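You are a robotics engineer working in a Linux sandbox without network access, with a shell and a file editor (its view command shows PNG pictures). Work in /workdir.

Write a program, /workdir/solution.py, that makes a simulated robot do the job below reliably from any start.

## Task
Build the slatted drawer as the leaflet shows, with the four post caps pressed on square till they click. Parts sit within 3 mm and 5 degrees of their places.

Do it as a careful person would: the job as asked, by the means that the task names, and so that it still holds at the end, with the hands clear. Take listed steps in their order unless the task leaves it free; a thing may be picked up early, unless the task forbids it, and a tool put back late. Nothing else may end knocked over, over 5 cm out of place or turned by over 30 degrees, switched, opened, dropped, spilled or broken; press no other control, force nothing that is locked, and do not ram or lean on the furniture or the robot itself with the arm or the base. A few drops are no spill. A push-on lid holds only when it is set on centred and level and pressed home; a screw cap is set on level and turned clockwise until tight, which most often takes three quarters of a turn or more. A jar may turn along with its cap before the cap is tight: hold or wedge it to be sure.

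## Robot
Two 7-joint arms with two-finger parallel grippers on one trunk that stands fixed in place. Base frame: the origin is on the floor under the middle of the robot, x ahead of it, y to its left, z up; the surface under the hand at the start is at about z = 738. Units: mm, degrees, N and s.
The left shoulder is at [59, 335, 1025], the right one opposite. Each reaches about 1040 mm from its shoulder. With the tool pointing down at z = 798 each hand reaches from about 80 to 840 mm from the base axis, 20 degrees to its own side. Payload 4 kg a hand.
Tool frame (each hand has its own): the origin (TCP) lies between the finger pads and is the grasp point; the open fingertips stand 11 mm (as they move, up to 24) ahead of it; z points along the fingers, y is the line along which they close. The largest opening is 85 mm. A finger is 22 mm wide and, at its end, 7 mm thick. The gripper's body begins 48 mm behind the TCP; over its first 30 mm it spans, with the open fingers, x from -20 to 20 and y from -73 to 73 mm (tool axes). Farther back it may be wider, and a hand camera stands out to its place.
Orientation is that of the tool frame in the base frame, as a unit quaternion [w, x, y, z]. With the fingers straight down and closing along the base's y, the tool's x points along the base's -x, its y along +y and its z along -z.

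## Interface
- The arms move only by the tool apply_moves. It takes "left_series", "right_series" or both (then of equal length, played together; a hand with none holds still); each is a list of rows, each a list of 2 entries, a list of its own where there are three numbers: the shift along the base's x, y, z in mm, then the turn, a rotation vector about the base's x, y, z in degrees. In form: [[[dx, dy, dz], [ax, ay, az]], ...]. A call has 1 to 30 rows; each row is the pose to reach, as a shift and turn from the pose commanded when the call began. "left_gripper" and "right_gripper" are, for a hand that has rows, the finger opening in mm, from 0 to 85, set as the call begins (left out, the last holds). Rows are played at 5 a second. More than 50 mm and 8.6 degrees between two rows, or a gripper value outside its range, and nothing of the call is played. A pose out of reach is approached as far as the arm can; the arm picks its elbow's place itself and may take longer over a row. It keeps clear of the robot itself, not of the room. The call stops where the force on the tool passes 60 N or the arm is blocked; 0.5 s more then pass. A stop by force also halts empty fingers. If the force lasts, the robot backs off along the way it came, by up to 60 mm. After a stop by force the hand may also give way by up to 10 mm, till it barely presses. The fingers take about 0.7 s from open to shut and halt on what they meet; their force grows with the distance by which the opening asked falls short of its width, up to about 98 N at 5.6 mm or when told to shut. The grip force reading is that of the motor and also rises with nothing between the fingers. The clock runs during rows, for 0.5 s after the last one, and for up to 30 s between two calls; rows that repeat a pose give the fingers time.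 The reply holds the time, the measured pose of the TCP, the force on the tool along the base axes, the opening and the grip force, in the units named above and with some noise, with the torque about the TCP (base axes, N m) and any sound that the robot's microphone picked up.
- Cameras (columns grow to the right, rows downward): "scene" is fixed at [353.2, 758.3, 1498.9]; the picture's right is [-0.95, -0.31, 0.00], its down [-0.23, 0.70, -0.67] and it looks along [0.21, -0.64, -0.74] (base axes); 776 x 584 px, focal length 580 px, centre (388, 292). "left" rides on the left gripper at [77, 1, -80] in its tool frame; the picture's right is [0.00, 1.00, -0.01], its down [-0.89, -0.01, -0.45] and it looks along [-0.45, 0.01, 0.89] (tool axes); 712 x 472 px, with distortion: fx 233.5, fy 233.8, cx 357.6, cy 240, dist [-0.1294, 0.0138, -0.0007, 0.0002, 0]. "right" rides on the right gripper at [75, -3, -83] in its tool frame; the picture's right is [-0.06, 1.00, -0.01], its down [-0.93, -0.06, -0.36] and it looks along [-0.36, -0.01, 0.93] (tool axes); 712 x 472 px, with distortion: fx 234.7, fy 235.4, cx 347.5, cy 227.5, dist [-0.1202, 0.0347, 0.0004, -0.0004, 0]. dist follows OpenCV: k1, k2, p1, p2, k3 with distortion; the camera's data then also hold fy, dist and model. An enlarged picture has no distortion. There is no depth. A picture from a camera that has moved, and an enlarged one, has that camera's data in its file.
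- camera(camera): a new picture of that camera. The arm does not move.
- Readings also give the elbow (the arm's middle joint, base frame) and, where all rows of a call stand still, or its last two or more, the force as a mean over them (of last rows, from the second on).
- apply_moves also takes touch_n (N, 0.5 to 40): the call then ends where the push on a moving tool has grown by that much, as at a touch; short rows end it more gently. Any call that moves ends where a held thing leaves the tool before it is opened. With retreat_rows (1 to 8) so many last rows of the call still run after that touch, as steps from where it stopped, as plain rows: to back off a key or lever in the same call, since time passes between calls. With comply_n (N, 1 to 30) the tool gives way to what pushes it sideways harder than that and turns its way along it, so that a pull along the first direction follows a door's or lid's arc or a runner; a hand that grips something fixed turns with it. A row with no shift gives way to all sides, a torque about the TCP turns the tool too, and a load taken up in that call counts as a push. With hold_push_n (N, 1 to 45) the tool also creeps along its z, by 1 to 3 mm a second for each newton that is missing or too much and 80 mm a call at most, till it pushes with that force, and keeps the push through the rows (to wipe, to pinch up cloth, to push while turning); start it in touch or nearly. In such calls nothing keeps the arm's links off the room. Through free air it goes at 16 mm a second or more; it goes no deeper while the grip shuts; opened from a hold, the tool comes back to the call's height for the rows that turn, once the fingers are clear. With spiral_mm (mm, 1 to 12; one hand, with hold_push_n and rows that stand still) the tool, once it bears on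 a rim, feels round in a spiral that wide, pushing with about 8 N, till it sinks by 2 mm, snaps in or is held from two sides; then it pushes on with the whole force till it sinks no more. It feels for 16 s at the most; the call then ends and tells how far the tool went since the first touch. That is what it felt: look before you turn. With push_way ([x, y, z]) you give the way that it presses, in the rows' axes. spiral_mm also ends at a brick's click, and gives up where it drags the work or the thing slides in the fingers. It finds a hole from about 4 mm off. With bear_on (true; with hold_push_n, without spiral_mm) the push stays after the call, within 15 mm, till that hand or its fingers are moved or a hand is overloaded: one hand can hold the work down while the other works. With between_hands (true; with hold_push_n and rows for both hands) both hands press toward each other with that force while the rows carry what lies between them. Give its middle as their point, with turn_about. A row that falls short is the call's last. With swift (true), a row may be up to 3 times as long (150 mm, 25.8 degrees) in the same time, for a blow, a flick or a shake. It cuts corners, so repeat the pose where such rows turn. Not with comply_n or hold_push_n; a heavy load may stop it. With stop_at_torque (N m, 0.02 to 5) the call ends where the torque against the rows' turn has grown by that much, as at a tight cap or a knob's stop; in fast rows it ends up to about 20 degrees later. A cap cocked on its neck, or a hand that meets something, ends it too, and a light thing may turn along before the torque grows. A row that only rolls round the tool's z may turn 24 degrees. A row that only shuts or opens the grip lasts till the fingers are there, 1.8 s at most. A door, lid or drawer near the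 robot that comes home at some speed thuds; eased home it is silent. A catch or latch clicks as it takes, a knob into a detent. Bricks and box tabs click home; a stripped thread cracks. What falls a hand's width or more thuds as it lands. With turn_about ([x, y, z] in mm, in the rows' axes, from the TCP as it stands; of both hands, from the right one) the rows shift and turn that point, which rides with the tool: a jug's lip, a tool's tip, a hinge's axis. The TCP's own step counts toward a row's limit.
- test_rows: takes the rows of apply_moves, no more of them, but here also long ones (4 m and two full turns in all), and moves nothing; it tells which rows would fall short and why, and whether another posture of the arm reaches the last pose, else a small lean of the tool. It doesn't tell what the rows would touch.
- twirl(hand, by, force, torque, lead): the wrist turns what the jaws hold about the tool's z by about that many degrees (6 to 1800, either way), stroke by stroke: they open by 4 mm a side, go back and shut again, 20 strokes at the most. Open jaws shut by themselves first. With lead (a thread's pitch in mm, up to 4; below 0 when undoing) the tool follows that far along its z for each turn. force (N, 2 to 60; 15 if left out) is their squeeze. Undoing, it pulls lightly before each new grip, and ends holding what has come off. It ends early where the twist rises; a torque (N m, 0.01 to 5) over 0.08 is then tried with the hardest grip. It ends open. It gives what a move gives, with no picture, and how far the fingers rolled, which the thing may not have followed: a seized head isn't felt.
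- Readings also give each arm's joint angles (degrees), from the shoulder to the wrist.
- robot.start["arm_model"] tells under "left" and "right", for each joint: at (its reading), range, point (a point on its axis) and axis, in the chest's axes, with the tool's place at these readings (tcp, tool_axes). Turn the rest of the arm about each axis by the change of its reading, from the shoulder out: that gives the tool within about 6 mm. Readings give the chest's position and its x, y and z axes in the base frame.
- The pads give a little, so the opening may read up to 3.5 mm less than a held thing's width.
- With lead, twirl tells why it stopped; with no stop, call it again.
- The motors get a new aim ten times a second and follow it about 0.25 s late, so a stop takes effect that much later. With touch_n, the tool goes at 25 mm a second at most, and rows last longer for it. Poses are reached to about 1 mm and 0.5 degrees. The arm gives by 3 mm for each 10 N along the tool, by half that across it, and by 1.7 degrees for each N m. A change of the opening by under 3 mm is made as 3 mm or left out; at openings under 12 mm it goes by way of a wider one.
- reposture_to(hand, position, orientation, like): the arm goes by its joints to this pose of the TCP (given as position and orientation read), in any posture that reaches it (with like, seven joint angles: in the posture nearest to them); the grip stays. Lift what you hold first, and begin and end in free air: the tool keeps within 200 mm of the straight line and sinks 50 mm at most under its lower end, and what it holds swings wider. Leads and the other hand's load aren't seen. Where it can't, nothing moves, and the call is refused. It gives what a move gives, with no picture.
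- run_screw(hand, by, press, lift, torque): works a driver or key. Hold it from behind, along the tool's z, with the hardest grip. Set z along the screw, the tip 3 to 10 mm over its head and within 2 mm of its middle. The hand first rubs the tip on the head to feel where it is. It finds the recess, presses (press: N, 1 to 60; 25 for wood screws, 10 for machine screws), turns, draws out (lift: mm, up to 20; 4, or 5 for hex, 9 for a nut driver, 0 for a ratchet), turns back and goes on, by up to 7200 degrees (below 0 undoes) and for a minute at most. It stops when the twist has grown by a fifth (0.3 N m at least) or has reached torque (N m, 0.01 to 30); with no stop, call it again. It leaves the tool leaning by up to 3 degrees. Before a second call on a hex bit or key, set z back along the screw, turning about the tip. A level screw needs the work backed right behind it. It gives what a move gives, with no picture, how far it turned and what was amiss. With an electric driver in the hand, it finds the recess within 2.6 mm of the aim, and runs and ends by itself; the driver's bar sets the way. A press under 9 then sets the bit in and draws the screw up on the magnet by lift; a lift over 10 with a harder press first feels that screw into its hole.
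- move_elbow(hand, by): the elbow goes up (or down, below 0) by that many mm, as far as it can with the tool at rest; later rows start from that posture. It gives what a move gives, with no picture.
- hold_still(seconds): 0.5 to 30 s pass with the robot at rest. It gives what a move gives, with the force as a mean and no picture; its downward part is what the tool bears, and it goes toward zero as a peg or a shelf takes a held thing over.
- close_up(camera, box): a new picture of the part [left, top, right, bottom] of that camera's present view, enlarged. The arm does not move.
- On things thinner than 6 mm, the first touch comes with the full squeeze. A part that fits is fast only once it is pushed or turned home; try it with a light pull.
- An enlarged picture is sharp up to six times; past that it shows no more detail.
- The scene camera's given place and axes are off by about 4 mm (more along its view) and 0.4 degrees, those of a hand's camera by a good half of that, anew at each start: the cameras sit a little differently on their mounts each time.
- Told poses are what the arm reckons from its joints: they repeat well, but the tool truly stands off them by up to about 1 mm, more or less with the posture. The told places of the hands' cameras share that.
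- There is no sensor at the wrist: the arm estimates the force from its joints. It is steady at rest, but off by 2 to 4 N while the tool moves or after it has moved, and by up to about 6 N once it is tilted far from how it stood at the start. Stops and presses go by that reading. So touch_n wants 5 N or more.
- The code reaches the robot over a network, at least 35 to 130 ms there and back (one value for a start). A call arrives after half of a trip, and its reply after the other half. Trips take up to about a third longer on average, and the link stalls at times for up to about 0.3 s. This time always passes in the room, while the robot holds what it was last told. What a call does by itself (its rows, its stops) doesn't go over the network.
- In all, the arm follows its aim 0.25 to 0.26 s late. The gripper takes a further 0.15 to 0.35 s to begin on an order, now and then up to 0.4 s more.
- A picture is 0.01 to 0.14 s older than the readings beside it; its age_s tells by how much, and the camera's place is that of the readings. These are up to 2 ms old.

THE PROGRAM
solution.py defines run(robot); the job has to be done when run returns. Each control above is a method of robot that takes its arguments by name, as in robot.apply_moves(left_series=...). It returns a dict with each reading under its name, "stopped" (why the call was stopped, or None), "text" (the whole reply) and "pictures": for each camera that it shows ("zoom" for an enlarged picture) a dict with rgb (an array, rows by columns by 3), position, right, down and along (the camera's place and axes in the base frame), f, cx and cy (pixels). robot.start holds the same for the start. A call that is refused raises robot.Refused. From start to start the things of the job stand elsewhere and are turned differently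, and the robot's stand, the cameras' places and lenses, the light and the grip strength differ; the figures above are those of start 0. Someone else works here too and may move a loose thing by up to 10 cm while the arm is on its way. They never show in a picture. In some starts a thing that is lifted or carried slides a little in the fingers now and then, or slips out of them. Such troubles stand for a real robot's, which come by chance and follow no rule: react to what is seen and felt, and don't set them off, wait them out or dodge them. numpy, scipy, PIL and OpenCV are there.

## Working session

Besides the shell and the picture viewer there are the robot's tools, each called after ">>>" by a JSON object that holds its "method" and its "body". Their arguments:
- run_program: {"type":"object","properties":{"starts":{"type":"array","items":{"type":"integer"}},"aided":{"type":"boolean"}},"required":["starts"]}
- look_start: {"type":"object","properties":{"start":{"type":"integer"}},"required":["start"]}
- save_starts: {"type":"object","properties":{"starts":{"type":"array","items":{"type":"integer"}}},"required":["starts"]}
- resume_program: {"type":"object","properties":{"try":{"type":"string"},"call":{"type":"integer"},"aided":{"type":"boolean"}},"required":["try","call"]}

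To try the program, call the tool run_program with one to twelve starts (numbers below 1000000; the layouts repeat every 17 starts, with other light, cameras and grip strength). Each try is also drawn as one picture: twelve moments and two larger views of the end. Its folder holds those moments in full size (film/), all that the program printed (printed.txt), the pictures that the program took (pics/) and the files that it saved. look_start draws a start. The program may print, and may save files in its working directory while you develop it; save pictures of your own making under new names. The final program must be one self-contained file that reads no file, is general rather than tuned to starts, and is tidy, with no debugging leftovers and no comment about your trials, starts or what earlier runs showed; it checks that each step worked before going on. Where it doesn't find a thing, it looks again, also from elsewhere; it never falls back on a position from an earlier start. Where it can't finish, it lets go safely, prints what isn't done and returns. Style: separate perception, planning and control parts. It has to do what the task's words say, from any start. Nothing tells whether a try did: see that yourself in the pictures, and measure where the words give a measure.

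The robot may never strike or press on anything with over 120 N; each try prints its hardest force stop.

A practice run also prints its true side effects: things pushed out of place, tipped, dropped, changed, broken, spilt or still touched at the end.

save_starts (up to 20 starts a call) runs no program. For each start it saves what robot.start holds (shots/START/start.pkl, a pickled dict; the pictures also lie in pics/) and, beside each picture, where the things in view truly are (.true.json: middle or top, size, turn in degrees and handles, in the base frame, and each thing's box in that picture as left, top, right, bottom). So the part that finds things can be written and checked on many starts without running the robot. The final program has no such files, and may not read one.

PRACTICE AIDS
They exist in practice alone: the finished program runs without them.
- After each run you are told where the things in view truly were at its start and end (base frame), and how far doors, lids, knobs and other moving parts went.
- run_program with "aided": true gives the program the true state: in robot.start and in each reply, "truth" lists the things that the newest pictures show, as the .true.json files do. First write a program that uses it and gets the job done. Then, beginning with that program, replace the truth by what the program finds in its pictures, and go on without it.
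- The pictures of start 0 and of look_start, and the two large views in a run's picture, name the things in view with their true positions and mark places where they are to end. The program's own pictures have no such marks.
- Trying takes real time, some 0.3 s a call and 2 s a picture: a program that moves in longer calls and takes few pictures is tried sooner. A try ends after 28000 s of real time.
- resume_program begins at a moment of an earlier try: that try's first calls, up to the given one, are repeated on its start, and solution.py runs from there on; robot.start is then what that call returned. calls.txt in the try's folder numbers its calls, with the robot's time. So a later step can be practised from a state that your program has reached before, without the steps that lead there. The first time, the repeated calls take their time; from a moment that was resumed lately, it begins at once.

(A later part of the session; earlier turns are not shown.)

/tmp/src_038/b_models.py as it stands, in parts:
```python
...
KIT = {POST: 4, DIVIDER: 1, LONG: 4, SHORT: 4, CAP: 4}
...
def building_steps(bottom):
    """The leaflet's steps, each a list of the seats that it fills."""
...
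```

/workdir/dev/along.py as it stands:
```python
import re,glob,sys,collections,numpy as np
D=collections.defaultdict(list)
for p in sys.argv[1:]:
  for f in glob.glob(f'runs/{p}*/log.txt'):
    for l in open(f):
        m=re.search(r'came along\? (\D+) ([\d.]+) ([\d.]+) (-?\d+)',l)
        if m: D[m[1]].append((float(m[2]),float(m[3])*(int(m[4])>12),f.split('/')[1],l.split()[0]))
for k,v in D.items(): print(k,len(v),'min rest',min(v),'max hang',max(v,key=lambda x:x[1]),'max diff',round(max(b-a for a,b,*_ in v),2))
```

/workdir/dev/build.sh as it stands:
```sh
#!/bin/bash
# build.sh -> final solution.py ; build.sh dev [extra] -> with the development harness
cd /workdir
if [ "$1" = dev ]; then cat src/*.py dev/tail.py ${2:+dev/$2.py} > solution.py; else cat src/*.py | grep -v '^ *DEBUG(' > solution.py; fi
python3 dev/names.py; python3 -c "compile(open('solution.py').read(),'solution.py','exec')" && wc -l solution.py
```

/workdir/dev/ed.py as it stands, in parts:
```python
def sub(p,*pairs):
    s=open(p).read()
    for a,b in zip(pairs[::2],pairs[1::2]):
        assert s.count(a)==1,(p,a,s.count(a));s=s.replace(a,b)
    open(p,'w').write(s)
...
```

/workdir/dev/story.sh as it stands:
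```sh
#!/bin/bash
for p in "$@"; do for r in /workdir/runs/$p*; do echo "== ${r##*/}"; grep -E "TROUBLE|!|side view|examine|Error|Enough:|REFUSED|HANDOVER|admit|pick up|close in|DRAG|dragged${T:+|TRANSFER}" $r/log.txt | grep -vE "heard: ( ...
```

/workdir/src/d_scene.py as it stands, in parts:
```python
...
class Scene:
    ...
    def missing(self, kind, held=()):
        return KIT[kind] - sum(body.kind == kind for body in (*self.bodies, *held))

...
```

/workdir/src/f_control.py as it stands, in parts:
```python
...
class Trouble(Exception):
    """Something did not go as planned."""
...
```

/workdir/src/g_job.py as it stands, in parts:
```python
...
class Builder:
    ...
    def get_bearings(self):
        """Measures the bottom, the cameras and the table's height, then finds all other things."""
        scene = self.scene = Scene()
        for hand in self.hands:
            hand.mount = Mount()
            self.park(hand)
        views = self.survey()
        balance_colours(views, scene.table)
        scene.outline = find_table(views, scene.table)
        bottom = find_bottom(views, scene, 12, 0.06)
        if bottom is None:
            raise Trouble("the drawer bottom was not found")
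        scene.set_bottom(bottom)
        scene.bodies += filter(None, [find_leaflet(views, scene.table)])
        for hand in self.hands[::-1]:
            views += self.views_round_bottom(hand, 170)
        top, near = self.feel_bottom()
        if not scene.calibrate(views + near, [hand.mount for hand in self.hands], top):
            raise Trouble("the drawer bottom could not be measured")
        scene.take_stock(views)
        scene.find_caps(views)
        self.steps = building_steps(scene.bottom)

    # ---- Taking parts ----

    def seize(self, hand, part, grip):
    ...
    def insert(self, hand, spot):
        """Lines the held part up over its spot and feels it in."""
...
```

```bash
cd /workdir && grep -c "sunk post cap (3, 0)" runs/054*/log.txt runs/04[34]*/log.txt | grep -v ":0"; for r in $(grep -l "sunk post cap (3, 0)" runs/04[34]*/log.txt | cut -d/ -f2); do N=45 dev/story.sh $r | grep -v "side view\|examine"; tail -1 runs/$r/log.txt; cat runs/$r/printed.txt; done
```

```text
runs/044_start368/log.txt:25
== 044_start368
 79  155.9 TROUBLE INDUCED fall of a corner post at 12/16
123  227.0   admit corner post 0.94 180 err(0.1 1.0 6.1, 90.3 tilt 0)
123  227.0   pick up corner post left 1.1 legs 1 width 26 lean 0 41
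127  239.2   close in corner post 0.96 [-0.7 -0.6 1.1 | -0.1 1.2 -1.1] err(0.4 -1.5 -5.0, 91.4 tilt 0) 
131  246.5 HANDOVER corner post left [ 6.000e+02 -1.000e+00  1.018e+03] 170
137  260.6   close in corner post 0.94 [0.7 0.7 3.5 | 0.3 -0.8 -0.4] err(-1.2 -0.0 7.4, 90.6 tilt 84) 
303  620.9 TROUBLE INDUCED fall of a long slat at 8/16
347  705.8   admit long slat 0.91 90 err(-0.2 0.0 -0.2, -0.2 tilt 90)
347  705.8   pick up long slat left 6.4 legs 1 width 37 lean 0 20
351  724.0   close in long slat 0.96 [-0.2 -0.2 1.2 | 0.2 -0.3 0.1] err(-0.5 -0.5 1.1, -0.3 tilt 90) 
358  739.8 HANDOVER long slat left [ 656.   -4. 1028.] 90
364  755.2   close in long slat 0.95 [0.2 0.6 -1.4 | -0.3 1.1 0.3] err(0.9 0.1 -0.7, -1.0 tilt 62) 
613 1269.0 TROUBLE a post cap does not go in
771 1549.6 TROUBLE a post cap does not go in
965 1881.3 TROUBLE a post cap does not go in
1022 1968.4 TROUBLE INDUCED fall of a post cap at 9/13
1066 2037.9   admit post cap 0.98 0 at(380 -127 755, -149)
1202 2294.2 TROUBLE a post cap does not go in
1219 2315.5    ! apply_moves heard: thud / stopped in row 5 (left hand): the held thing left the tool
1220 2316.7 TROUBLE a post cap slipped out of the left hand
1264 2390.1   admit post cap 0.97 0 at(842 429 755, 117)
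1280 2422.0 DRAG left [834. 437. 783.] [694. 416. 783.] 13 28
1285 2445.0   dragged True [ 2.  1. -9.] [3.3, 1.9, 6.2]
1287 2447.4 TROUBLE a post cap lay where the fingers could not close on it
1333 2523.2   admit post cap 0.94 0 at(834 446 755, 117)
1333 2523.2 DRAG left [826. 454. 783.] [659. 420. 783.] 15 28
1337 2544.9   dragged True [ 3.  2. -9.] [5.0, 2.1, 6.3]
1339 2547.3 TROUBLE a post cap lay where the fingers could not close on it
1385 2627.1   admit post cap 0.96 0 at(827 461 755, 25)
1515 2873.0 TROUBLE a post cap does not go in
1630 3066.4    ! apply_moves stopped in row 5 (left hand): the held thing left the tool
1630 3066.4 TROUBLE a post cap slipped out of the left hand
1674 3140.3   admit post cap 0.95 180 at(455 282 771, 69)
1674 3140.3 TROUBLE no post cap can be taken to its place
1718 3228.7   admit post cap 0.95 180 at(455 282 771, 159)
1718 3228.7 TROUBLE no post cap can be taken to its place
1720 3250.3 END cpu 282 n=15 worst shift 6.2 corner post yaw 89 corner post tilt 180 corner post
Not done: no post cap can be taken to its place. Not in place: 1 x post cap
```

```bash
cd /workdir && python3 - <<'E'
import sys;sys.path.insert(0,'dev')
from ed import sub
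sub('src/g_job.py','''        self.steps = building_steps(scene.bottom)
''','''        self.steps = building_steps(scene.bottom)
        if missing := list(filter(scene.missing, KIT)):
            raise Trouble(f"a {missing[0]} was not found")
''')
E
dev/build.sh dev
```

```text
2804 solution.py
```

>>> {"method": "run_program", "body": {"starts": [383,384,385,386,387,388,389,390,391,392], "aided": true}}

```text
start 383: the program ran to its end; ended at 880 s after 443 calls; force stops 0; side effects: none; picture: runs/055_start383/film.png
truly, at the start (base frame, mm): drawer bottom middle [572.0, 83.0, 746.0], turned -96.0 degrees; corner post middle [604.0, -214.0, 798.0], turned 127.0 degrees; corner post middle [637.0, -259.0, 798.0], turned 34.0 degrees; corner post middle [670.0, -305.0, 798.0], turned 121.0 degrees; corner post middle [704.0, -351.0, 798.0], turned 132.0 degrees; long slat middle [409.0, 439.0, 771.0], turned 81.0 degrees; long slat middle [442.0, 434.0, 771.0], turned 81.0 degrees; long slat middle [475.0, 429.0, 771.0], turned 81.0 degrees; long slat middle [508.0, 424.0, 771.0], turned 81.0 degrees; short slat middle [612.0, 401.0, 771.0], turned 77.0 degrees; short slat middle [644.0, 394.0, 771.0], turned 77.0 degrees; short slat middle [677.0, 386.0, 771.0], turned -104.0 degrees; short slat middle [709.0, 379.0, 771.0], turned 77.0 degrees; divider middle [741.0, 372.0, 795.0], turned 77.0 degrees; post cap middle [678.0, -19.0, 744.0], turned -102.0 degrees; post cap middle [440.0, -238.0, 744.0], turned 63.0 degrees
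truly, at the end (base frame, mm): drawer bottom middle [572.0, 83.0, 746.0], turned -95.0 degrees; corner post middle [650.0, 188.0, 796.0], turned 175.0 degrees; corner post middle [630.0, -35.0, 796.0], turned 85.0 degrees; corner post middle [494.0, -22.0, 796.0], turned -5.0 degrees; corner post middle [514.0, 201.0, 796.0], turned -96.0 degrees; long slat middle [640.0, 77.0, 821.0], turned 85.0 degrees; long slat middle [504.0, 89.0, 821.0], turned -95.0 degrees; long slat middle [504.0, 89.0, 777.0], turned -95.0 degrees; long slat middle [640.0, 77.0, 777.0], turned 85.0 degrees; short slat middle [582.0, 195.0, 777.0], turned 175.0 degrees; short slat middle [562.0, -29.0, 777.0], turned 175.0 degrees; short slat middle [582.0, 195.0, 821.0], turned -5.0 degrees; short slat middle [562.0, -29.0, 821.0], turned 175.0 degrees; divider middle [572.0, 83.0, 786.0], turned 175.0 degrees; post cap middle [494.0, -22.0, 850.0], turned -95.0 degrees; post cap middle [514.0, 201.0, 850.0], turned 85.0 degrees
The drawer is built, and all four caps have clicked.

start 384: the program ran to its end; ended at 825 s after 429 calls; force stops 0; side effects: none; picture: runs/055_start384/film.png
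truly, at the start (base frame, mm): drawer bottom middle [583.0, 38.0, 746.0], turned -102.0 degrees; corner post middle [639.0, -201.0, 796.0], turned -19.0 degrees; corner post middle [625.0, -254.0, 796.0], turned -15.0 degrees; corner post middle [610.0, -306.0, 796.0], turned 159.0 degrees; corner post middle [596.0, -359.0, 796.0], turned -110.0 degrees; long slat middle [382.0, 342.0, 770.0], turned 82.0 degrees; long slat middle [414.0, 338.0, 770.0], turned 82.0 degrees; long slat middle [446.0, 333.0, 770.0], turned 82.0 degrees; long slat middle [477.0, 329.0, 770.0], turned 82.0 degrees; short slat middle [600.0, 335.0, 770.0], turned 97.0 degrees; short slat middle [632.0, 339.0, 770.0], turned 97.0 degrees; short slat middle [664.0, 342.0, 770.0], turned 97.0 degrees; short slat middle [695.0, 346.0, 770.0], turned 97.0 degrees; divider middle [727.0, 350.0, 793.0], turned 97.0 degrees; post cap middle [434.0, 76.0, 744.0], turned -145.0 degrees; post cap middle [739.0, -440.0, 744.0], turned 173.0 degrees
truly, at the end (base frame, mm): drawer bottom middle [583.0, 39.0, 746.0], turned -102.0 degrees; corner post middle [496.0, -53.0, 794.0], turned -12.0 degrees; corner post middle [541.0, 158.0, 794.0], turned -102.0 degrees; corner post middle [669.0, 131.0, 794.0], turned 168.0 degrees; corner post middle [625.0, -81.0, 794.0], turned 78.0 degrees; long slat middle [518.0, 53.0, 818.0], turned 78.0 degrees; long slat middle [647.0, 25.0, 818.0], turned 78.0 degrees; long slat middle [647.0, 25.0, 776.0], turned 78.0 degrees; long slat middle [518.0, 52.0, 776.0], turned 78.0 degrees; short slat middle [560.0, -67.0, 776.0], turned 168.0 degrees; short slat middle [605.0, 144.0, 776.0], turned 168.0 degrees; short slat middle [560.0, -67.0, 818.0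], turned 168.0 degrees; short slat middle [605.0, 144.0, 818.0], turned 168.0 degrees; divider middle [583.0, 39.0, 784.0], turned 168.0 degrees; post cap middle [669.0, 131.0, 846.0], turned -102.0 degrees; post cap middle [496.0, -53.0, 846.0], turned 168.0 degrees
The drawer is built, and all four caps have clicked.

start 385: the program ran to its end; ended at 835 s after 423 calls; force stops 0; side effects: none; picture: runs/055_start385/film.png
truly, at the start (base frame, mm): drawer bottom middle [535.0, 277.0, 757.0], turned 4.0 degrees; corner post middle [704.0, 62.0, 810.0], turned -116.0 degrees; corner post middle [682.0, 7.0, 810.0], turned 67.0 degrees; corner post middle [660.0, -47.0, 810.0], turned -22.0 degrees; corner post middle [638.0, -101.0, 810.0], turned 68.0 degrees; long slat middle [287.0, 513.0, 782.0], turned 88.0 degrees; long slat middle [321.0, 511.0, 782.0], turned 88.0 degrees; long slat middle [356.0, 510.0, 782.0], turned 88.0 degrees; long slat middle [390.0, 509.0, 782.0], turned 88.0 degrees; short slat middle [534.0, 452.0, 782.0], turned 106.0 degrees; short slat middle [567.0, 462.0, 782.0], turned 106.0 degrees; short slat middle [600.0, 471.0, 782.0], turned 106.0 degrees; short slat middle [633.0, 480.0, 782.0], turned 106.0 degrees; divider middle [665.0, 490.0, 807.0], turned 106.0 degrees; post cap middle [360.0, 83.0, 755.0], turned 159.0 degrees; post cap middle [415.0, -148.0, 755.0], turned 89.0 degrees
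truly, at the end (base frame, mm): drawer bottom middle [537.0, 275.0, 757.0], turned 3.0 degrees; corner post middle [649.0, 351.0, 808.0], turned -178.0 degrees; corner post middle [656.0, 210.0, 808.0], turned 93.0 degrees; corner post middle [417.0, 340.0, 808.0], turned -87.0 degrees; corner post middle [424.0, 199.0, 808.0], turned 3.0 degrees; long slat middle [540.0, 204.0, 834.0], turned 3.0 degrees; long slat middle [534.0, 345.0, 834.0], turned 3.0 degrees; long slat middle [541.0, 204.0, 788.0], turned 3.0 degrees; long slat middle [533.0, 346.0, 788.0], turned 3.0 degrees; short slat middle [421.0, 269.0, 788.0], turned 93.0 degrees; short slat middle [653.0, 280.0, 788.0], turned 93.0 degrees; short slat middle [653.0, 281.0, 834.0], turned 93.0 degrees; short slat middle [420.0, 268.0, 834.0], turned 93.0 degrees; divider middle [537.0, 275.0, 797.0], turned 93.0 degrees; post cap middle [424.0, 199.0, 864.0], turned -177.0 degrees; post cap middle [649.0, 351.0, 864.0], turned 93.0 degrees
The drawer is built, and all four caps have clicked.

start 386: the program ran to its end; ended at 929 s after 453 calls; force stops 0; side effects: none; picture: runs/055_start386/film.png
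truly, at the start (base frame, mm): drawer bottom middle [448.0, 116.0, 750.0], turned -5.0 degrees; corner post middle [532.0, -189.0, 801.0], turned -10.0 degrees; corner post middle [522.0, -245.0, 801.0], turned -100.0 degrees; corner post middle [512.0, -300.0, 801.0], turned -98.0 degrees; corner post middle [502.0, -355.0, 801.0], turned 85.0 degrees; long slat middle [426.0, 353.0, 774.0], turned 115.0 degrees; long slat middle [455.0, 367.0, 774.0], turned 115.0 degrees; long slat middle [485.0, 381.0, 774.0], turned 115.0 degrees; long slat middle [515.0, 395.0, 774.0], turned 115.0 degrees; short slat middle [613.0, 349.0, 774.0], turned 105.0 degrees; short slat middle [645.0, 357.0, 774.0], turned 105.0 degrees; short slat middle [677.0, 366.0, 774.0], turned 105.0 degrees; short slat middle [708.0, 374.0, 774.0], turned 105.0 degrees; divider middle [740.0, 383.0, 799.0], turned 105.0 degrees; post cap middle [512.0, -436.0, 748.0], turned -17.0 degrees; post cap middle [403.0, -69.0, 748.0], turned -146.0 degrees
truly, at the end (base frame, mm): drawer bottom middle [449.0, 117.0, 750.0], turned -4.0 degrees; corner post middle [565.0, 176.0, 800.0], turned 176.0 degrees; corner post middle [332.0, 57.0, 800.0], turned -4.0 degrees; corner post middle [555.0, 40.0, 800.0], turned 86.0 degrees; corner post middle [342.0, 193.0, 800.0], turned -94.0 degrees; long slat middle [443.0, 48.0, 824.0], turned 176.0 degrees; long slat middle [454.0, 185.0, 824.0], turned 175.0 degrees; long slat middle [454.0, 185.0, 780.0], turned 176.0 degrees; long slat middle [444.0, 48.0, 780.0], turned 176.0 degrees; short slat middle [560.0, 108.0, 780.0], turned -94.0 degrees; short slat middle [337.0, 126.0, 780.0], turned -94.0 degrees; short slat middle [337.0, 125.0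, 824.0], turned -94.0 degrees; short slat middle [560.0, 108.0, 824.0], turned -94.0 degrees; divider middle [449.0, 116.0, 789.0], turned -95.0 degrees; post cap middle [342.0, 193.0, 853.0], turned 86.0 degrees; post cap middle [332.0, 57.0, 853.0], turned -4.0 degrees
The drawer is built, and all four caps have clicked.

start 387: the program ran to its end; ended at 918 s after 454 calls; force stops 0; side effects: none; picture: runs/055_start387/film.png
truly, at the start (base frame, mm): drawer bottom middle [593.0, -23.0, 758.0], turned 71.0 degrees; corner post middle [566.0, -225.0, 809.0], turned -28.0 degrees; corner post middle [544.0, -276.0, 809.0], turned 160.0 degrees; corner post middle [522.0, -326.0, 809.0], turned -19.0 degrees; corner post middle [500.0, -377.0, 809.0], turned 160.0 degrees; long slat middle [507.0, 300.0, 782.0], turned 78.0 degrees; long slat middle [539.0, 293.0, 782.0], turned -101.0 degrees; long slat middle [570.0, 287.0, 782.0], turned 78.0 degrees; long slat middle [602.0, 280.0, 782.0], turned 78.0 degrees; short slat middle [732.0, 251.0, 782.0], turned -101.0 degrees; short slat middle [764.0, 245.0, 782.0], turned 79.0 degrees; short slat middle [795.0, 239.0, 782.0], turned 79.0 degrees; short slat middle [827.0, 232.0, 782.0], turned 79.0 degrees; divider middle [859.0, 226.0, 806.0], turned 79.0 degrees; post cap middle [658.0, -217.0, 756.0], turned -154.0 degrees; post cap middle [487.0, -449.0, 756.0], turned -122.0 degrees
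truly, at the end (base frame, mm): drawer bottom middle [592.0, -23.0, 758.0], turned 72.0 degrees; corner post middle [495.0, -105.0, 807.0], turned -19.0 degrees; corner post middle [621.0, -148.0, 807.0], turned 71.0 degrees; corner post middle [564.0, 102.0, 807.0], turned -108.0 degrees; corner post middle [690.0, 60.0, 807.0], turned 161.0 degrees; long slat middle [656.0, -44.0, 788.0], turned 71.0 degrees; long slat middle [529.0, -2.0, 788.0], turned -109.0 degrees; long slat middle [529.0, -1.0, 831.0], turned 72.0 degrees; long slat middle [656.0, -44.0, 831.0], turned -108.0 degrees; short slat middle [627.0, 81.0, 788.0], turned 161.0 degrees; short slat middle [558.0, -127.0, 788.0], turned -18.0 degrees; short slat middle [627.0, 81.0, 831.0], turned -19.0 degrees; short slat middle [558.0, -127.0, 831.0], turned -19.0 degrees; divider middle [593.0, -23.0, 796.0], turned 161.0 degrees; post cap middle [621.0, -148.0, 859.0], turned -108.0 degrees; post cap middle [564.0, 102.0, 859.0], turned -109.0 degrees
The drawer is built, and all four caps have clicked.

start 388: the program ran to its end; ended at 875 s after 434 calls; force stops 0; side effects: none; picture: runs/055_start388/film.png
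truly, at the start (base frame, mm): drawer bottom middle [553.0, 96.0, 740.0], turned -108.0 degrees; corner post middle [598.0, -159.0, 789.0], turned 137.0 degrees; corner post middle [566.0, -202.0, 789.0], turned -127.0 degrees; corner post middle [533.0, -246.0, 789.0], turned 142.0 degrees; corner post middle [501.0, -289.0, 789.0], turned -39.0 degrees; long slat middle [347.0, 337.0, 763.0], turned 104.0 degrees; long slat middle [378.0, 345.0, 763.0], turned 104.0 degrees; long slat middle [408.0, 353.0, 763.0], turned 104.0 degrees; long slat middle [439.0, 360.0, 763.0], turned 104.0 degrees; short slat middle [543.0, 326.0, 763.0], turned -80.0 degrees; short slat middle [574.0, 331.0, 763.0], turned 100.0 degrees; short slat middle [605.0, 336.0, 763.0], turned -80.0 degrees; short slat middle [636.0, 341.0, 763.0], turned 100.0 degrees; divider middle [670.0, 330.0, 787.0], turned 101.0 degrees; post cap middle [388.0, 154.0, 738.0], turned -131.0 degrees; post cap middle [416.0, -326.0, 738.0], turned 125.0 degrees
truly, at the end (base frame, mm): drawer bottom middle [554.0, 97.0, 740.0], turned -110.0 degrees; corner post middle [651.0, 175.0, 787.0], turned 161.0 degrees; corner post middle [529.0, 219.0, 787.0], turned -110.0 degrees; corner post middle [579.0, -26.0, 787.0], turned 70.0 degrees; corner post middle [456.0, 18.0, 787.0], turned -20.0 degrees; long slat middle [492.0, 118.0, 811.0], turned 70.0 degrees; long slat middle [615.0, 74.0, 811.0], turned 70.0 degrees; long slat middle [492.0, 118.0, 769.0], turned 70.0 degrees; long slat middle [615.0, 75.0, 769.0], turned 70.0 degrees; short slat middle [590.0, 197.0, 769.0], turned -20.0 degrees; short slat middle [518.0, -4.0, 769.0], turned 160.0 degrees; short slat middle [518.0, -4.0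, 811.0], turned -20.0 degrees; short slat middle [590.0, 197.0, 811.0], turned 160.0 degrees; divider middle [554.0, 97.0, 777.0], turned 160.0 degrees; post cap middle [579.0, -26.0, 839.0], turned -110.0 degrees; post cap middle [456.0, 18.0, 839.0], turned 161.0 degrees
The drawer is built, and all four caps have clicked.

start 389: the program ran to its end; ended at 931 s after 462 calls; force stops 0; side effects: none; picture: runs/055_start389/film.png
truly, at the start (base frame, mm): drawer bottom middle [596.0, -92.0, 745.0], turned -2.0 degrees; corner post middle [555.0, -307.0, 801.0], turned -93.0 degrees; corner post middle [552.0, -368.0, 801.0], turned -93.0 degrees; corner post middle [549.0, -429.0, 801.0], turned -3.0 degrees; corner post middle [546.0, -491.0, 801.0], turned 90.0 degrees; long slat middle [504.0, 216.0, 772.0], turned 66.0 degrees; long slat middle [537.0, 201.0, 772.0], turned 66.0 degrees; long slat middle [570.0, 187.0, 772.0], turned 66.0 degrees; long slat middle [603.0, 173.0, 772.0], turned 66.0 degrees; short slat middle [645.0, 107.0, 772.0], turned 82.0 degrees; short slat middle [680.0, 101.0, 772.0], turned 82.0 degrees; short slat middle [716.0, 96.0, 772.0], turned 82.0 degrees; short slat middle [751.0, 91.0, 772.0], turned 82.0 degrees; divider middle [787.0, 86.0, 799.0], turned 82.0 degrees; post cap middle [736.0, -411.0, 743.0], turned -162.0 degrees; post cap middle [544.0, -573.0, 743.0], turned 56.0 degrees
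truly, at the end (base frame, mm): drawer bottom middle [596.0, -90.0, 745.0], turned -3.0 degrees; corner post middle [714.0, -170.0, 799.0], turned 88.0 degrees; corner post middle [721.0, -22.0, 799.0], turned 177.0 degrees; corner post middle [478.0, -11.0, 799.0], turned -93.0 degrees; corner post middle [471.0, -159.0, 799.0], turned -2.0 degrees; long slat middle [593.0, -165.0, 778.0], turned -3.0 degrees; long slat middle [592.0, -164.0, 826.0], turned -3.0 degrees; long slat middle [599.0, -16.0, 826.0], turned 177.0 degrees; long slat middle [600.0, -16.0, 778.0], turned 177.0 degrees; short slat middle [717.0, -96.0, 778.0], turned 87.0 degrees; short slat middle [475.0, -84.0, 778.0], turned 88.0 degrees; short slat middle [717.0, -96.0, 826.0], turned 87.0 degrees; short slat middle [475.0, -86.0, 826.0], turned 87.0 degrees; divider middle [596.0, -90.0, 788.0], turned 87.0 degrees; post cap middle [714.0, -170.0, 858.0], turned -3.0 degrees; post cap middle [721.0, -22.0, 858.0], turned -3.0 degrees
The drawer is built, and all four caps have clicked.

start 390: the program ran to its end; ended at 936 s after 468 calls; force stops 0; side effects: none; picture: runs/055_start390/film.png
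truly, at the start (base frame, mm): drawer bottom middle [526.0, 36.0, 752.0], turned -95.0 degrees; corner post middle [545.0, -175.0, 808.0], turned -14.0 degrees; corner post middle [527.0, -234.0, 808.0], turned -112.0 degrees; corner post middle [510.0, -293.0, 808.0], turned -112.0 degrees; corner post middle [492.0, -352.0, 808.0], turned 160.0 degrees; long slat middle [409.0, 344.0, 779.0], turned 86.0 degrees; long slat middle [445.0, 342.0, 779.0], turned 86.0 degrees; long slat middle [481.0, 340.0, 779.0], turned 86.0 degrees; long slat middle [517.0, 338.0, 779.0], turned 86.0 degrees; short slat middle [570.0, 287.0, 779.0], turned 83.0 degrees; short slat middle [605.0, 283.0, 779.0], turned 83.0 degrees; short slat middle [641.0, 278.0, 779.0], turned 83.0 degrees; short slat middle [677.0, 274.0, 779.0], turned 83.0 degrees; divider middle [712.0, 270.0, 806.0], turned 83.0 degrees; post cap middle [328.0, -95.0, 750.0], turned -98.0 degrees; post cap middle [322.0, 26.0, 750.0], turned 57.0 degrees
truly, at the end (base frame, mm): drawer bottom middle [526.0, 38.0, 752.0], turned -95.0 degrees; corner post middle [612.0, 152.0, 806.0], turned 175.0 degrees; corner post middle [464.0, 166.0, 806.0], turned -95.0 degrees; corner post middle [441.0, -77.0, 806.0], turned -5.0 degrees; corner post middle [589.0, -91.0, 806.0], turned 85.0 degrees; long slat middle [453.0, 45.0, 833.0], turned 85.0 degrees; long slat middle [452.0, 45.0, 785.0], turned 85.0 degrees; long slat middle [601.0, 31.0, 785.0], turned 85.0 degrees; long slat middle [601.0, 31.0, 833.0], turned 85.0 degrees; short slat middle [515.0, -84.0, 785.0], turned 175.0 degrees; short slat middle [537.0, 159.0, 785.0], turned 175.0 degrees; short slat middle [516.0, -84.0, 833.0], turned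 175.0 degrees; short slat middle [537.0, 159.0, 833.0], turned 175.0 degrees; divider middle [526.0, 38.0, 795.0], turned 175.0 degrees; post cap middle [612.0, 152.0, 865.0], turned -5.0 degrees; post cap middle [464.0, 166.0, 865.0], turned 85.0 degrees
The drawer is built, and all four caps have clicked.

start 391: the program ran to its end; ended at 894 s after 450 calls; force stops 0; side effects: none; picture: runs/055_start391/film.png
truly, at the start (base frame, mm): drawer bottom middle [531.0, 40.0, 747.0], turned -85.0 degrees; corner post middle [680.0, -174.0, 798.0], turned 140.0 degrees; corner post middle [645.0, -216.0, 798.0], turned 44.0 degrees; corner post middle [610.0, -258.0, 798.0], turned -40.0 degrees; corner post middle [575.0, -300.0, 798.0], turned -42.0 degrees; long slat middle [432.0, 406.0, 771.0], turned 74.0 degrees; long slat middle [463.0, 397.0, 771.0], turned 74.0 degrees; long slat middle [494.0, 389.0, 771.0], turned 74.0 degrees; long slat middle [525.0, 380.0, 771.0], turned 74.0 degrees; short slat middle [694.0, 316.0, 771.0], turned 71.0 degrees; short slat middle [725.0, 305.0, 771.0], turned 71.0 degrees; short slat middle [755.0, 294.0, 771.0], turned 71.0 degrees; short slat middle [785.0, 284.0, 771.0], turned 71.0 degrees; divider middle [816.0, 273.0, 795.0], turned 71.0 degrees; post cap middle [564.0, -158.0, 745.0], turned -4.0 degrees; post cap middle [326.0, -105.0, 745.0], turned 94.0 degrees
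truly, at the end (base frame, mm): drawer bottom middle [531.0, 41.0, 747.0], turned -85.0 degrees; corner post middle [587.0, 155.0, 796.0], turned -175.0 degrees; corner post middle [607.0, -62.0, 796.0], turned 95.0 degrees; corner post middle [474.0, -74.0, 796.0], turned 5.0 degrees; corner post middle [454.0, 144.0, 796.0], turned -85.0 degrees; long slat middle [597.0, 46.0, 820.0], turned -85.0 degrees; long slat middle [597.0, 47.0, 777.0], turned -85.0 degrees; long slat middle [464.0, 34.0, 777.0], turned -85.0 degrees; long slat middle [464.0, 35.0, 820.0], turned -85.0 degrees; short slat middle [521.0, 150.0, 777.0], turned 5.0 degrees; short slat middle [540.0, -68.0, 777.0], turned -175.0 degrees; short slat middle [521.0, 149.0, 820.0], turned -175.0 degrees; short slat middle [541.0, -68.0, 820.0], turned -175.0 degrees; divider middle [531.0, 41.0, 785.0], turned -175.0 degrees; post cap middle [607.0, -62.0, 848.0], turned -175.0 degrees; post cap middle [454.0, 144.0, 848.0], turned 95.0 degrees
The drawer is built, and all four caps have clicked.

start 392: the program ran to its end; ended at 844 s after 419 calls; force stops 0; side effects: none; picture: runs/055_start392/film.png
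truly, at the start (base frame, mm): drawer bottom middle [581.0, 166.0, 746.0], turned -70.0 degrees; corner post middle [488.0, 8.0, 796.0], turned 11.0 degrees; corner post middle [498.0, -46.0, 796.0], turned -164.0 degrees; corner post middle [508.0, -99.0, 796.0], turned 7.0 degrees; corner post middle [518.0, -153.0, 796.0], turned 98.0 degrees; long slat middle [382.0, 415.0, 769.0], turned 104.0 degrees; long slat middle [413.0, 423.0, 769.0], turned 104.0 degrees; long slat middle [444.0, 431.0, 769.0], turned 104.0 degrees; long slat middle [475.0, 439.0, 769.0], turned -76.0 degrees; short slat middle [598.0, 427.0, 769.0], turned 96.0 degrees; short slat middle [630.0, 430.0, 769.0], turned 96.0 degrees; short slat middle [661.0, 433.0, 769.0], turned 96.0 degrees; short slat middle [693.0, 437.0, 769.0], turned 96.0 degrees; divider middle [726.0, 426.0, 793.0], turned 96.0 degrees; post cap middle [423.0, 184.0, 744.0], turned -98.0 degrees; post cap middle [607.0, -162.0, 744.0], turned 22.0 degrees
truly, at the end (base frame, mm): drawer bottom middle [582.0, 164.0, 746.0], turned -70.0 degrees; corner post middle [558.0, 40.0, 794.0], turned 20.0 degrees; corner post middle [483.0, 243.0, 794.0], turned -70.0 degrees; corner post middle [681.0, 85.0, 794.0], turned 110.0 degrees; corner post middle [607.0, 288.0, 794.0], turned -160.0 degrees; long slat middle [644.0, 187.0, 817.0], turned 110.0 degrees; long slat middle [520.0, 142.0, 817.0], turned 110.0 degrees; long slat middle [644.0, 187.0, 775.0], turned 110.0 degrees; long slat middle [520.0, 142.0, 775.0], turned -70.0 degrees; short slat middle [545.0, 266.0, 775.0], turned -160.0 degrees; short slat middle [620.0, 63.0, 775.0], turned -160.0 degrees; short slat middle [620.0, 62.0, 817.0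], turned -160.0 degrees; short slat middle [544.0, 266.0, 817.0], turned -160.0 degrees; divider middle [582.0, 164.0, 784.0], turned -160.0 degrees; post cap middle [483.0, 243.0, 846.0], turned -70.0 degrees; post cap middle [558.0, 40.0, 846.0], turned 20.0 degrees
The drawer is built, and all four caps have clicked.
```

```bash
cd /workdir && N=40 dev/story.sh 055 | grep -v "side view\|close in"; grep -h END runs/055*/log.txt | cut -c12-120; python3 dev/along.py 055
```

```text
== 055_start383
== 055_start384
== 055_start385
== 055_start386
163  330.3   examine 0.0 [0.0 0.1 0.1 | 0.0 0.0 0.0]  err(1.1 0.3 -0.5, -0.1 tilt 45)
== 055_start387
160  314.6   examine 0.0 [0.0 -0.0 0.0 | 0.0 0.0 0.0]  err(-0.5 -0.3 0.3, -0.3 tilt 48)
== 055_start388
== 055_start389
== 055_start390
379  762.3 TROUBLE a post cap is not where it was seen
421  835.8   admit post cap 0.99 0 err(0.4 -0.8 -0.5, 0.1 tilt 0)
== 055_start391
== 055_start392
END cpu 58 n=15 worst shift 1.5 post cap yaw 1 corner post tilt 0 corner post
END cpu 58 n=15 worst shift 2.1 corner post yaw 0 corner post tilt 0 corner post
END cpu 54 n=15 worst shift 1.9 corner post yaw 1 corner post tilt 0 corner post
END cpu 59 n=15 worst shift 2.1 corner post yaw 1 long slat tilt 0 corner post
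END cpu 73 n=15 worst shift 2.5 corner post yaw 1 corner post tilt 0 corner post
END cpu 61 n=15 worst shift 2.3 corner post yaw 1 corner post tilt 0 corner post
END cpu 64 n=15 worst shift 2.9 short slat yaw 1 corner post tilt 0 corner post
END cpu 82 n=15 worst shift 2.3 corner post yaw 0 corner post tilt 0 corner post
END cpu 59 n=15 worst shift 1.9 corner post yaw 0 corner post tilt 0 corner post
END cpu 73 n=15 worst shift 1.9 corner post yaw 0 corner post tilt 0 corner post
post holder corner post 40 min rest (0.72, 0.56, '055_start385', '80') max hang (1.0, 0.74, '055_start386', '104') max diff -0.16
short rack short slat 40 min rest (0.81, 0.41, '055_start385', '287') max hang (0.9, 0.62, '055_start389', '295') max diff -0.28
long rack long slat 40 min rest (0.84, 0.37, '055_start384', '255') max hang (0.91, 0.63, '055_start391', '283') max diff -0.28
short rack divider 20 min rest (0.8, 0.38, '055_start383', '330') max hang (0.92, 0.58, '055_start391', '338') max diff -0.31
drawer bottom short slat 1 min rest (0.92, 0.5, '055_start389', '280') max hang (0.92, 0.5, '055_start389', '280') max diff -0.42
```

```bash
cd /workdir && dev/build.sh && awk 'length>116{print FNR": "length}' solution.py; grep -nEi "debug|truth|[^_]open\(|pickle|start [0-9]|trial|TODO|layout|earlier run|imwrite|print\(" solution.py; sed -n '/    def draw_out/,/    def let_go/p;/    def came_along/,/    def pinpoint/p' solution.py; grep -nE "^\s*#|  # " solution.py | grep -v "=====" | cut -c1-150 | sed -E 's/ +/ /g'
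```

```text
2697 solution.py
2693:        print(f"Not done: {trouble}. Not in place:", ", ".join(f"{n} x {kind}" for kind, n in left.items()))
2695:        print("The drawer is built, and all four caps have clicked.")
2697:        print("Not done: the short rack is not back in its place.")
    def came_along(self, spot, held, rise, view):
        """Whether a part that was lifted by `rise` out of `spot` has taken along what it stood in."""
        group, lift = self.group(spot.base), frame((rise - 4) * Z)
        others = [*self.apart_from(group), held]
        resting = fit(group, [view], (1.5, 1.5, 0.7, 0.1, 0.1, 2), (1.5, 1.5, 0, 0, 0, 7), others, spot.pose)
        hanging = fit([body.at(lift @ body.pose) for body in group], [view], (1, 1, 4, 5, 5, 3),
                      (0, 0, 4, 10, 10, 6), others, lift @ spot.pose)
        height = (hanging.motion @ lift @ spot.pose - spot.pose)[2, 3]
        return height > 12 and hanging.support > max(0.65, resting.support + 0.15)

    def pinpoint(self, part, views):
    def draw_out(self, hand, spot):
        """Lifts the held part free of `spot`. Where it binds there, it is set down again and eased."""
        start, seated = hand.aim, hand.load.at(spot.pose) if spot else hand.held()
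        for force in (25, 40, 40, 40):
            rise = seated.foot() + clear_height(spot) - hand.held().foot()
            if rise > 3 and hand.feel(raised(hand.aim, rise), force, 5):
                continue
            risen = hand.aim[2, 3] - start[2, 3]
            if not (spot and spot.base and risen > 22
                    and self.scene.came_along(spot, hand.held(), risen, hand.look(surroundings(seated)))):
                return
            hand.feel(raised(start, 3), 10, 3)
            hand.wiggle(1.2)
        self.let_go(hand)
        raise Trouble(f"a {seated.kind} is stuck")

    def pick(self, hand, part, grip):
        hand.load = self.seize(hand, part, grip)
        self.scene.forget([part])
        if part.kind == POST:   # a tenon that stands askew binds in its socket
            skew = wrap(yaw_of(part.pose) - yaw_of(part.spot.pose), 90)
            hand.twist(part.pose, -skew)
        self.draw_out(hand, part.spot)

    def let_go(self, hand):
24:# Geometry
167:# Models: the kit at its nominal size (a start scales all of it by one factor), the gripper
178:PLATE = 18.0 # thickness of the bottom and of the post holder
179:SOCKET = (116.0, 71.0) # a socket's middle, from the bottom's middle
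188: SHORT: RACK_FLOOR - EAR, CAP: 0.0} # of a part's origin, as the kit is laid out
205: symmetry: float = 180.0 # the smallest turn about z that leaves the shape as it is
408:HOUSING_BOXES = [Box.spanning((-20, 20), (-40, 40), (-60, -48)), # palm
409: Box.spanning((-20, 20), (-72, 72), (-100, -56)), # knuckles
410: Box.spanning((-38, 38), (-42, 42), (-170, -100)), # motor
411: Box.spanning((-56, -30), (-17, 17), (-120, -78)), # connector
412: Box.spanning((62, 106), (-18, 18), (-120, -76)), # camera
413: Box.spanning((30, 80), (-47, 47), (-162, -138)), # wrist module
414: Box.spanning((-55, 55), (-55, 55), (-360, -170))] # wrist
418:# Perception
423:TABLE_TINT = (-0.1, 0, 0.1) # logarithms of its red, green and blue, less that of green
518:# ---- Fitting models to the edges in pictures -----------------------------------------
786: # Smaller shifts and swings, and those that the pads don't allow, are the two arms' disagreement.
816:# ---- Finding things on the table -----------------------------------------------------
998:# ---- Finding a part that has fallen, however it lies ---------------------------------
1000:WITNESSES = 4 # so many views have to agree
1001:HOLE_CONTRAST = 0.085 # more than a plain face shows, and less than one with a hole
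1025: doubled = ((right + 1j * down) ** 2).sum(axis=2) # at twice the angle, either polarity counts
1183:# ---- Keeping track of the scene ------------------------------------------------------
1202: self.mishaps = [] # the tool's poses at both ends of the transfers that went wrong
1469:# Planning
1472:ROW_SHIFT, ROW_TURN = 42.0, 7.8 # the longest row in free air
1473:HOVER = 20.0 # a carried part waits this far over its opening
1474:MEETING_HEIGHT = 270.0 # over the table, where the hands meet
1475:STANDOFF = 70.0 # a hand nears the other one in a straight line from this far
1476:LOOK = 22.0 # the fingertips wait this far over a part
1619:PAD = 11.0 # half a finger's width
1643: overhang = 4.5 if (part.kind, closing, along) == (DIVIDER, 2, 0) else 0 # keeps off the tab
1667: hand: object # None where the part already stands as it should
1671: seat: Spot # the seat that this fills; None for a stopover
1686: self.margin = margin # the least clearance between the hand's boxes and other things
1875: # Fingers on its top would slip, or drag what it lies on: a short push frees one end instead.
1943:# Control
1959: self.load = None # the part that it holds, in the tool frame
1960: self.grip = None # how it took that part
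1961: self.setbacks = 0 # how many it has had with that part
1962: self.clicked = False # whether a click was heard since this was last reset
2118:# The job
2123:SURVEY_CHANGES = [(0, 0, 0), (45, -65, 25), (-35, -35, -25)] # x, y and spin, for looking from elsewhere
2125:MARGINS = (2.0, -2.5) # the hand's clearance: as a rule, and where it has to brush past a loose part
2126:MOST_TRANSFERS = 16 # in one go at a step
2127:MOST_SETBACKS = 6 # in a row, with no further part built
2140: self.inspected = [] # for each step that has been looked over, its parts
2142: self.rack_home = None # where the short rack stood, while it is slid nearer
2143: self.rack_tries = 3 # how often sliding it back may still hold the job up
2154: # ---- Getting about ----
2175: # ---- Looking round ----
2248: # ---- Taking parts ----
2289: if part.kind == POST: # a tenon that stands askew binds in its socket
2316: # ---- Putting parts in ----
2342: return False # caught by one end; more pushing would turn it in the fingers
2407: # ---- Parts that fell, or that turned in the fingers ----
2498: # ---- Making room ----
2555: # ---- The leaflet's steps ----
```

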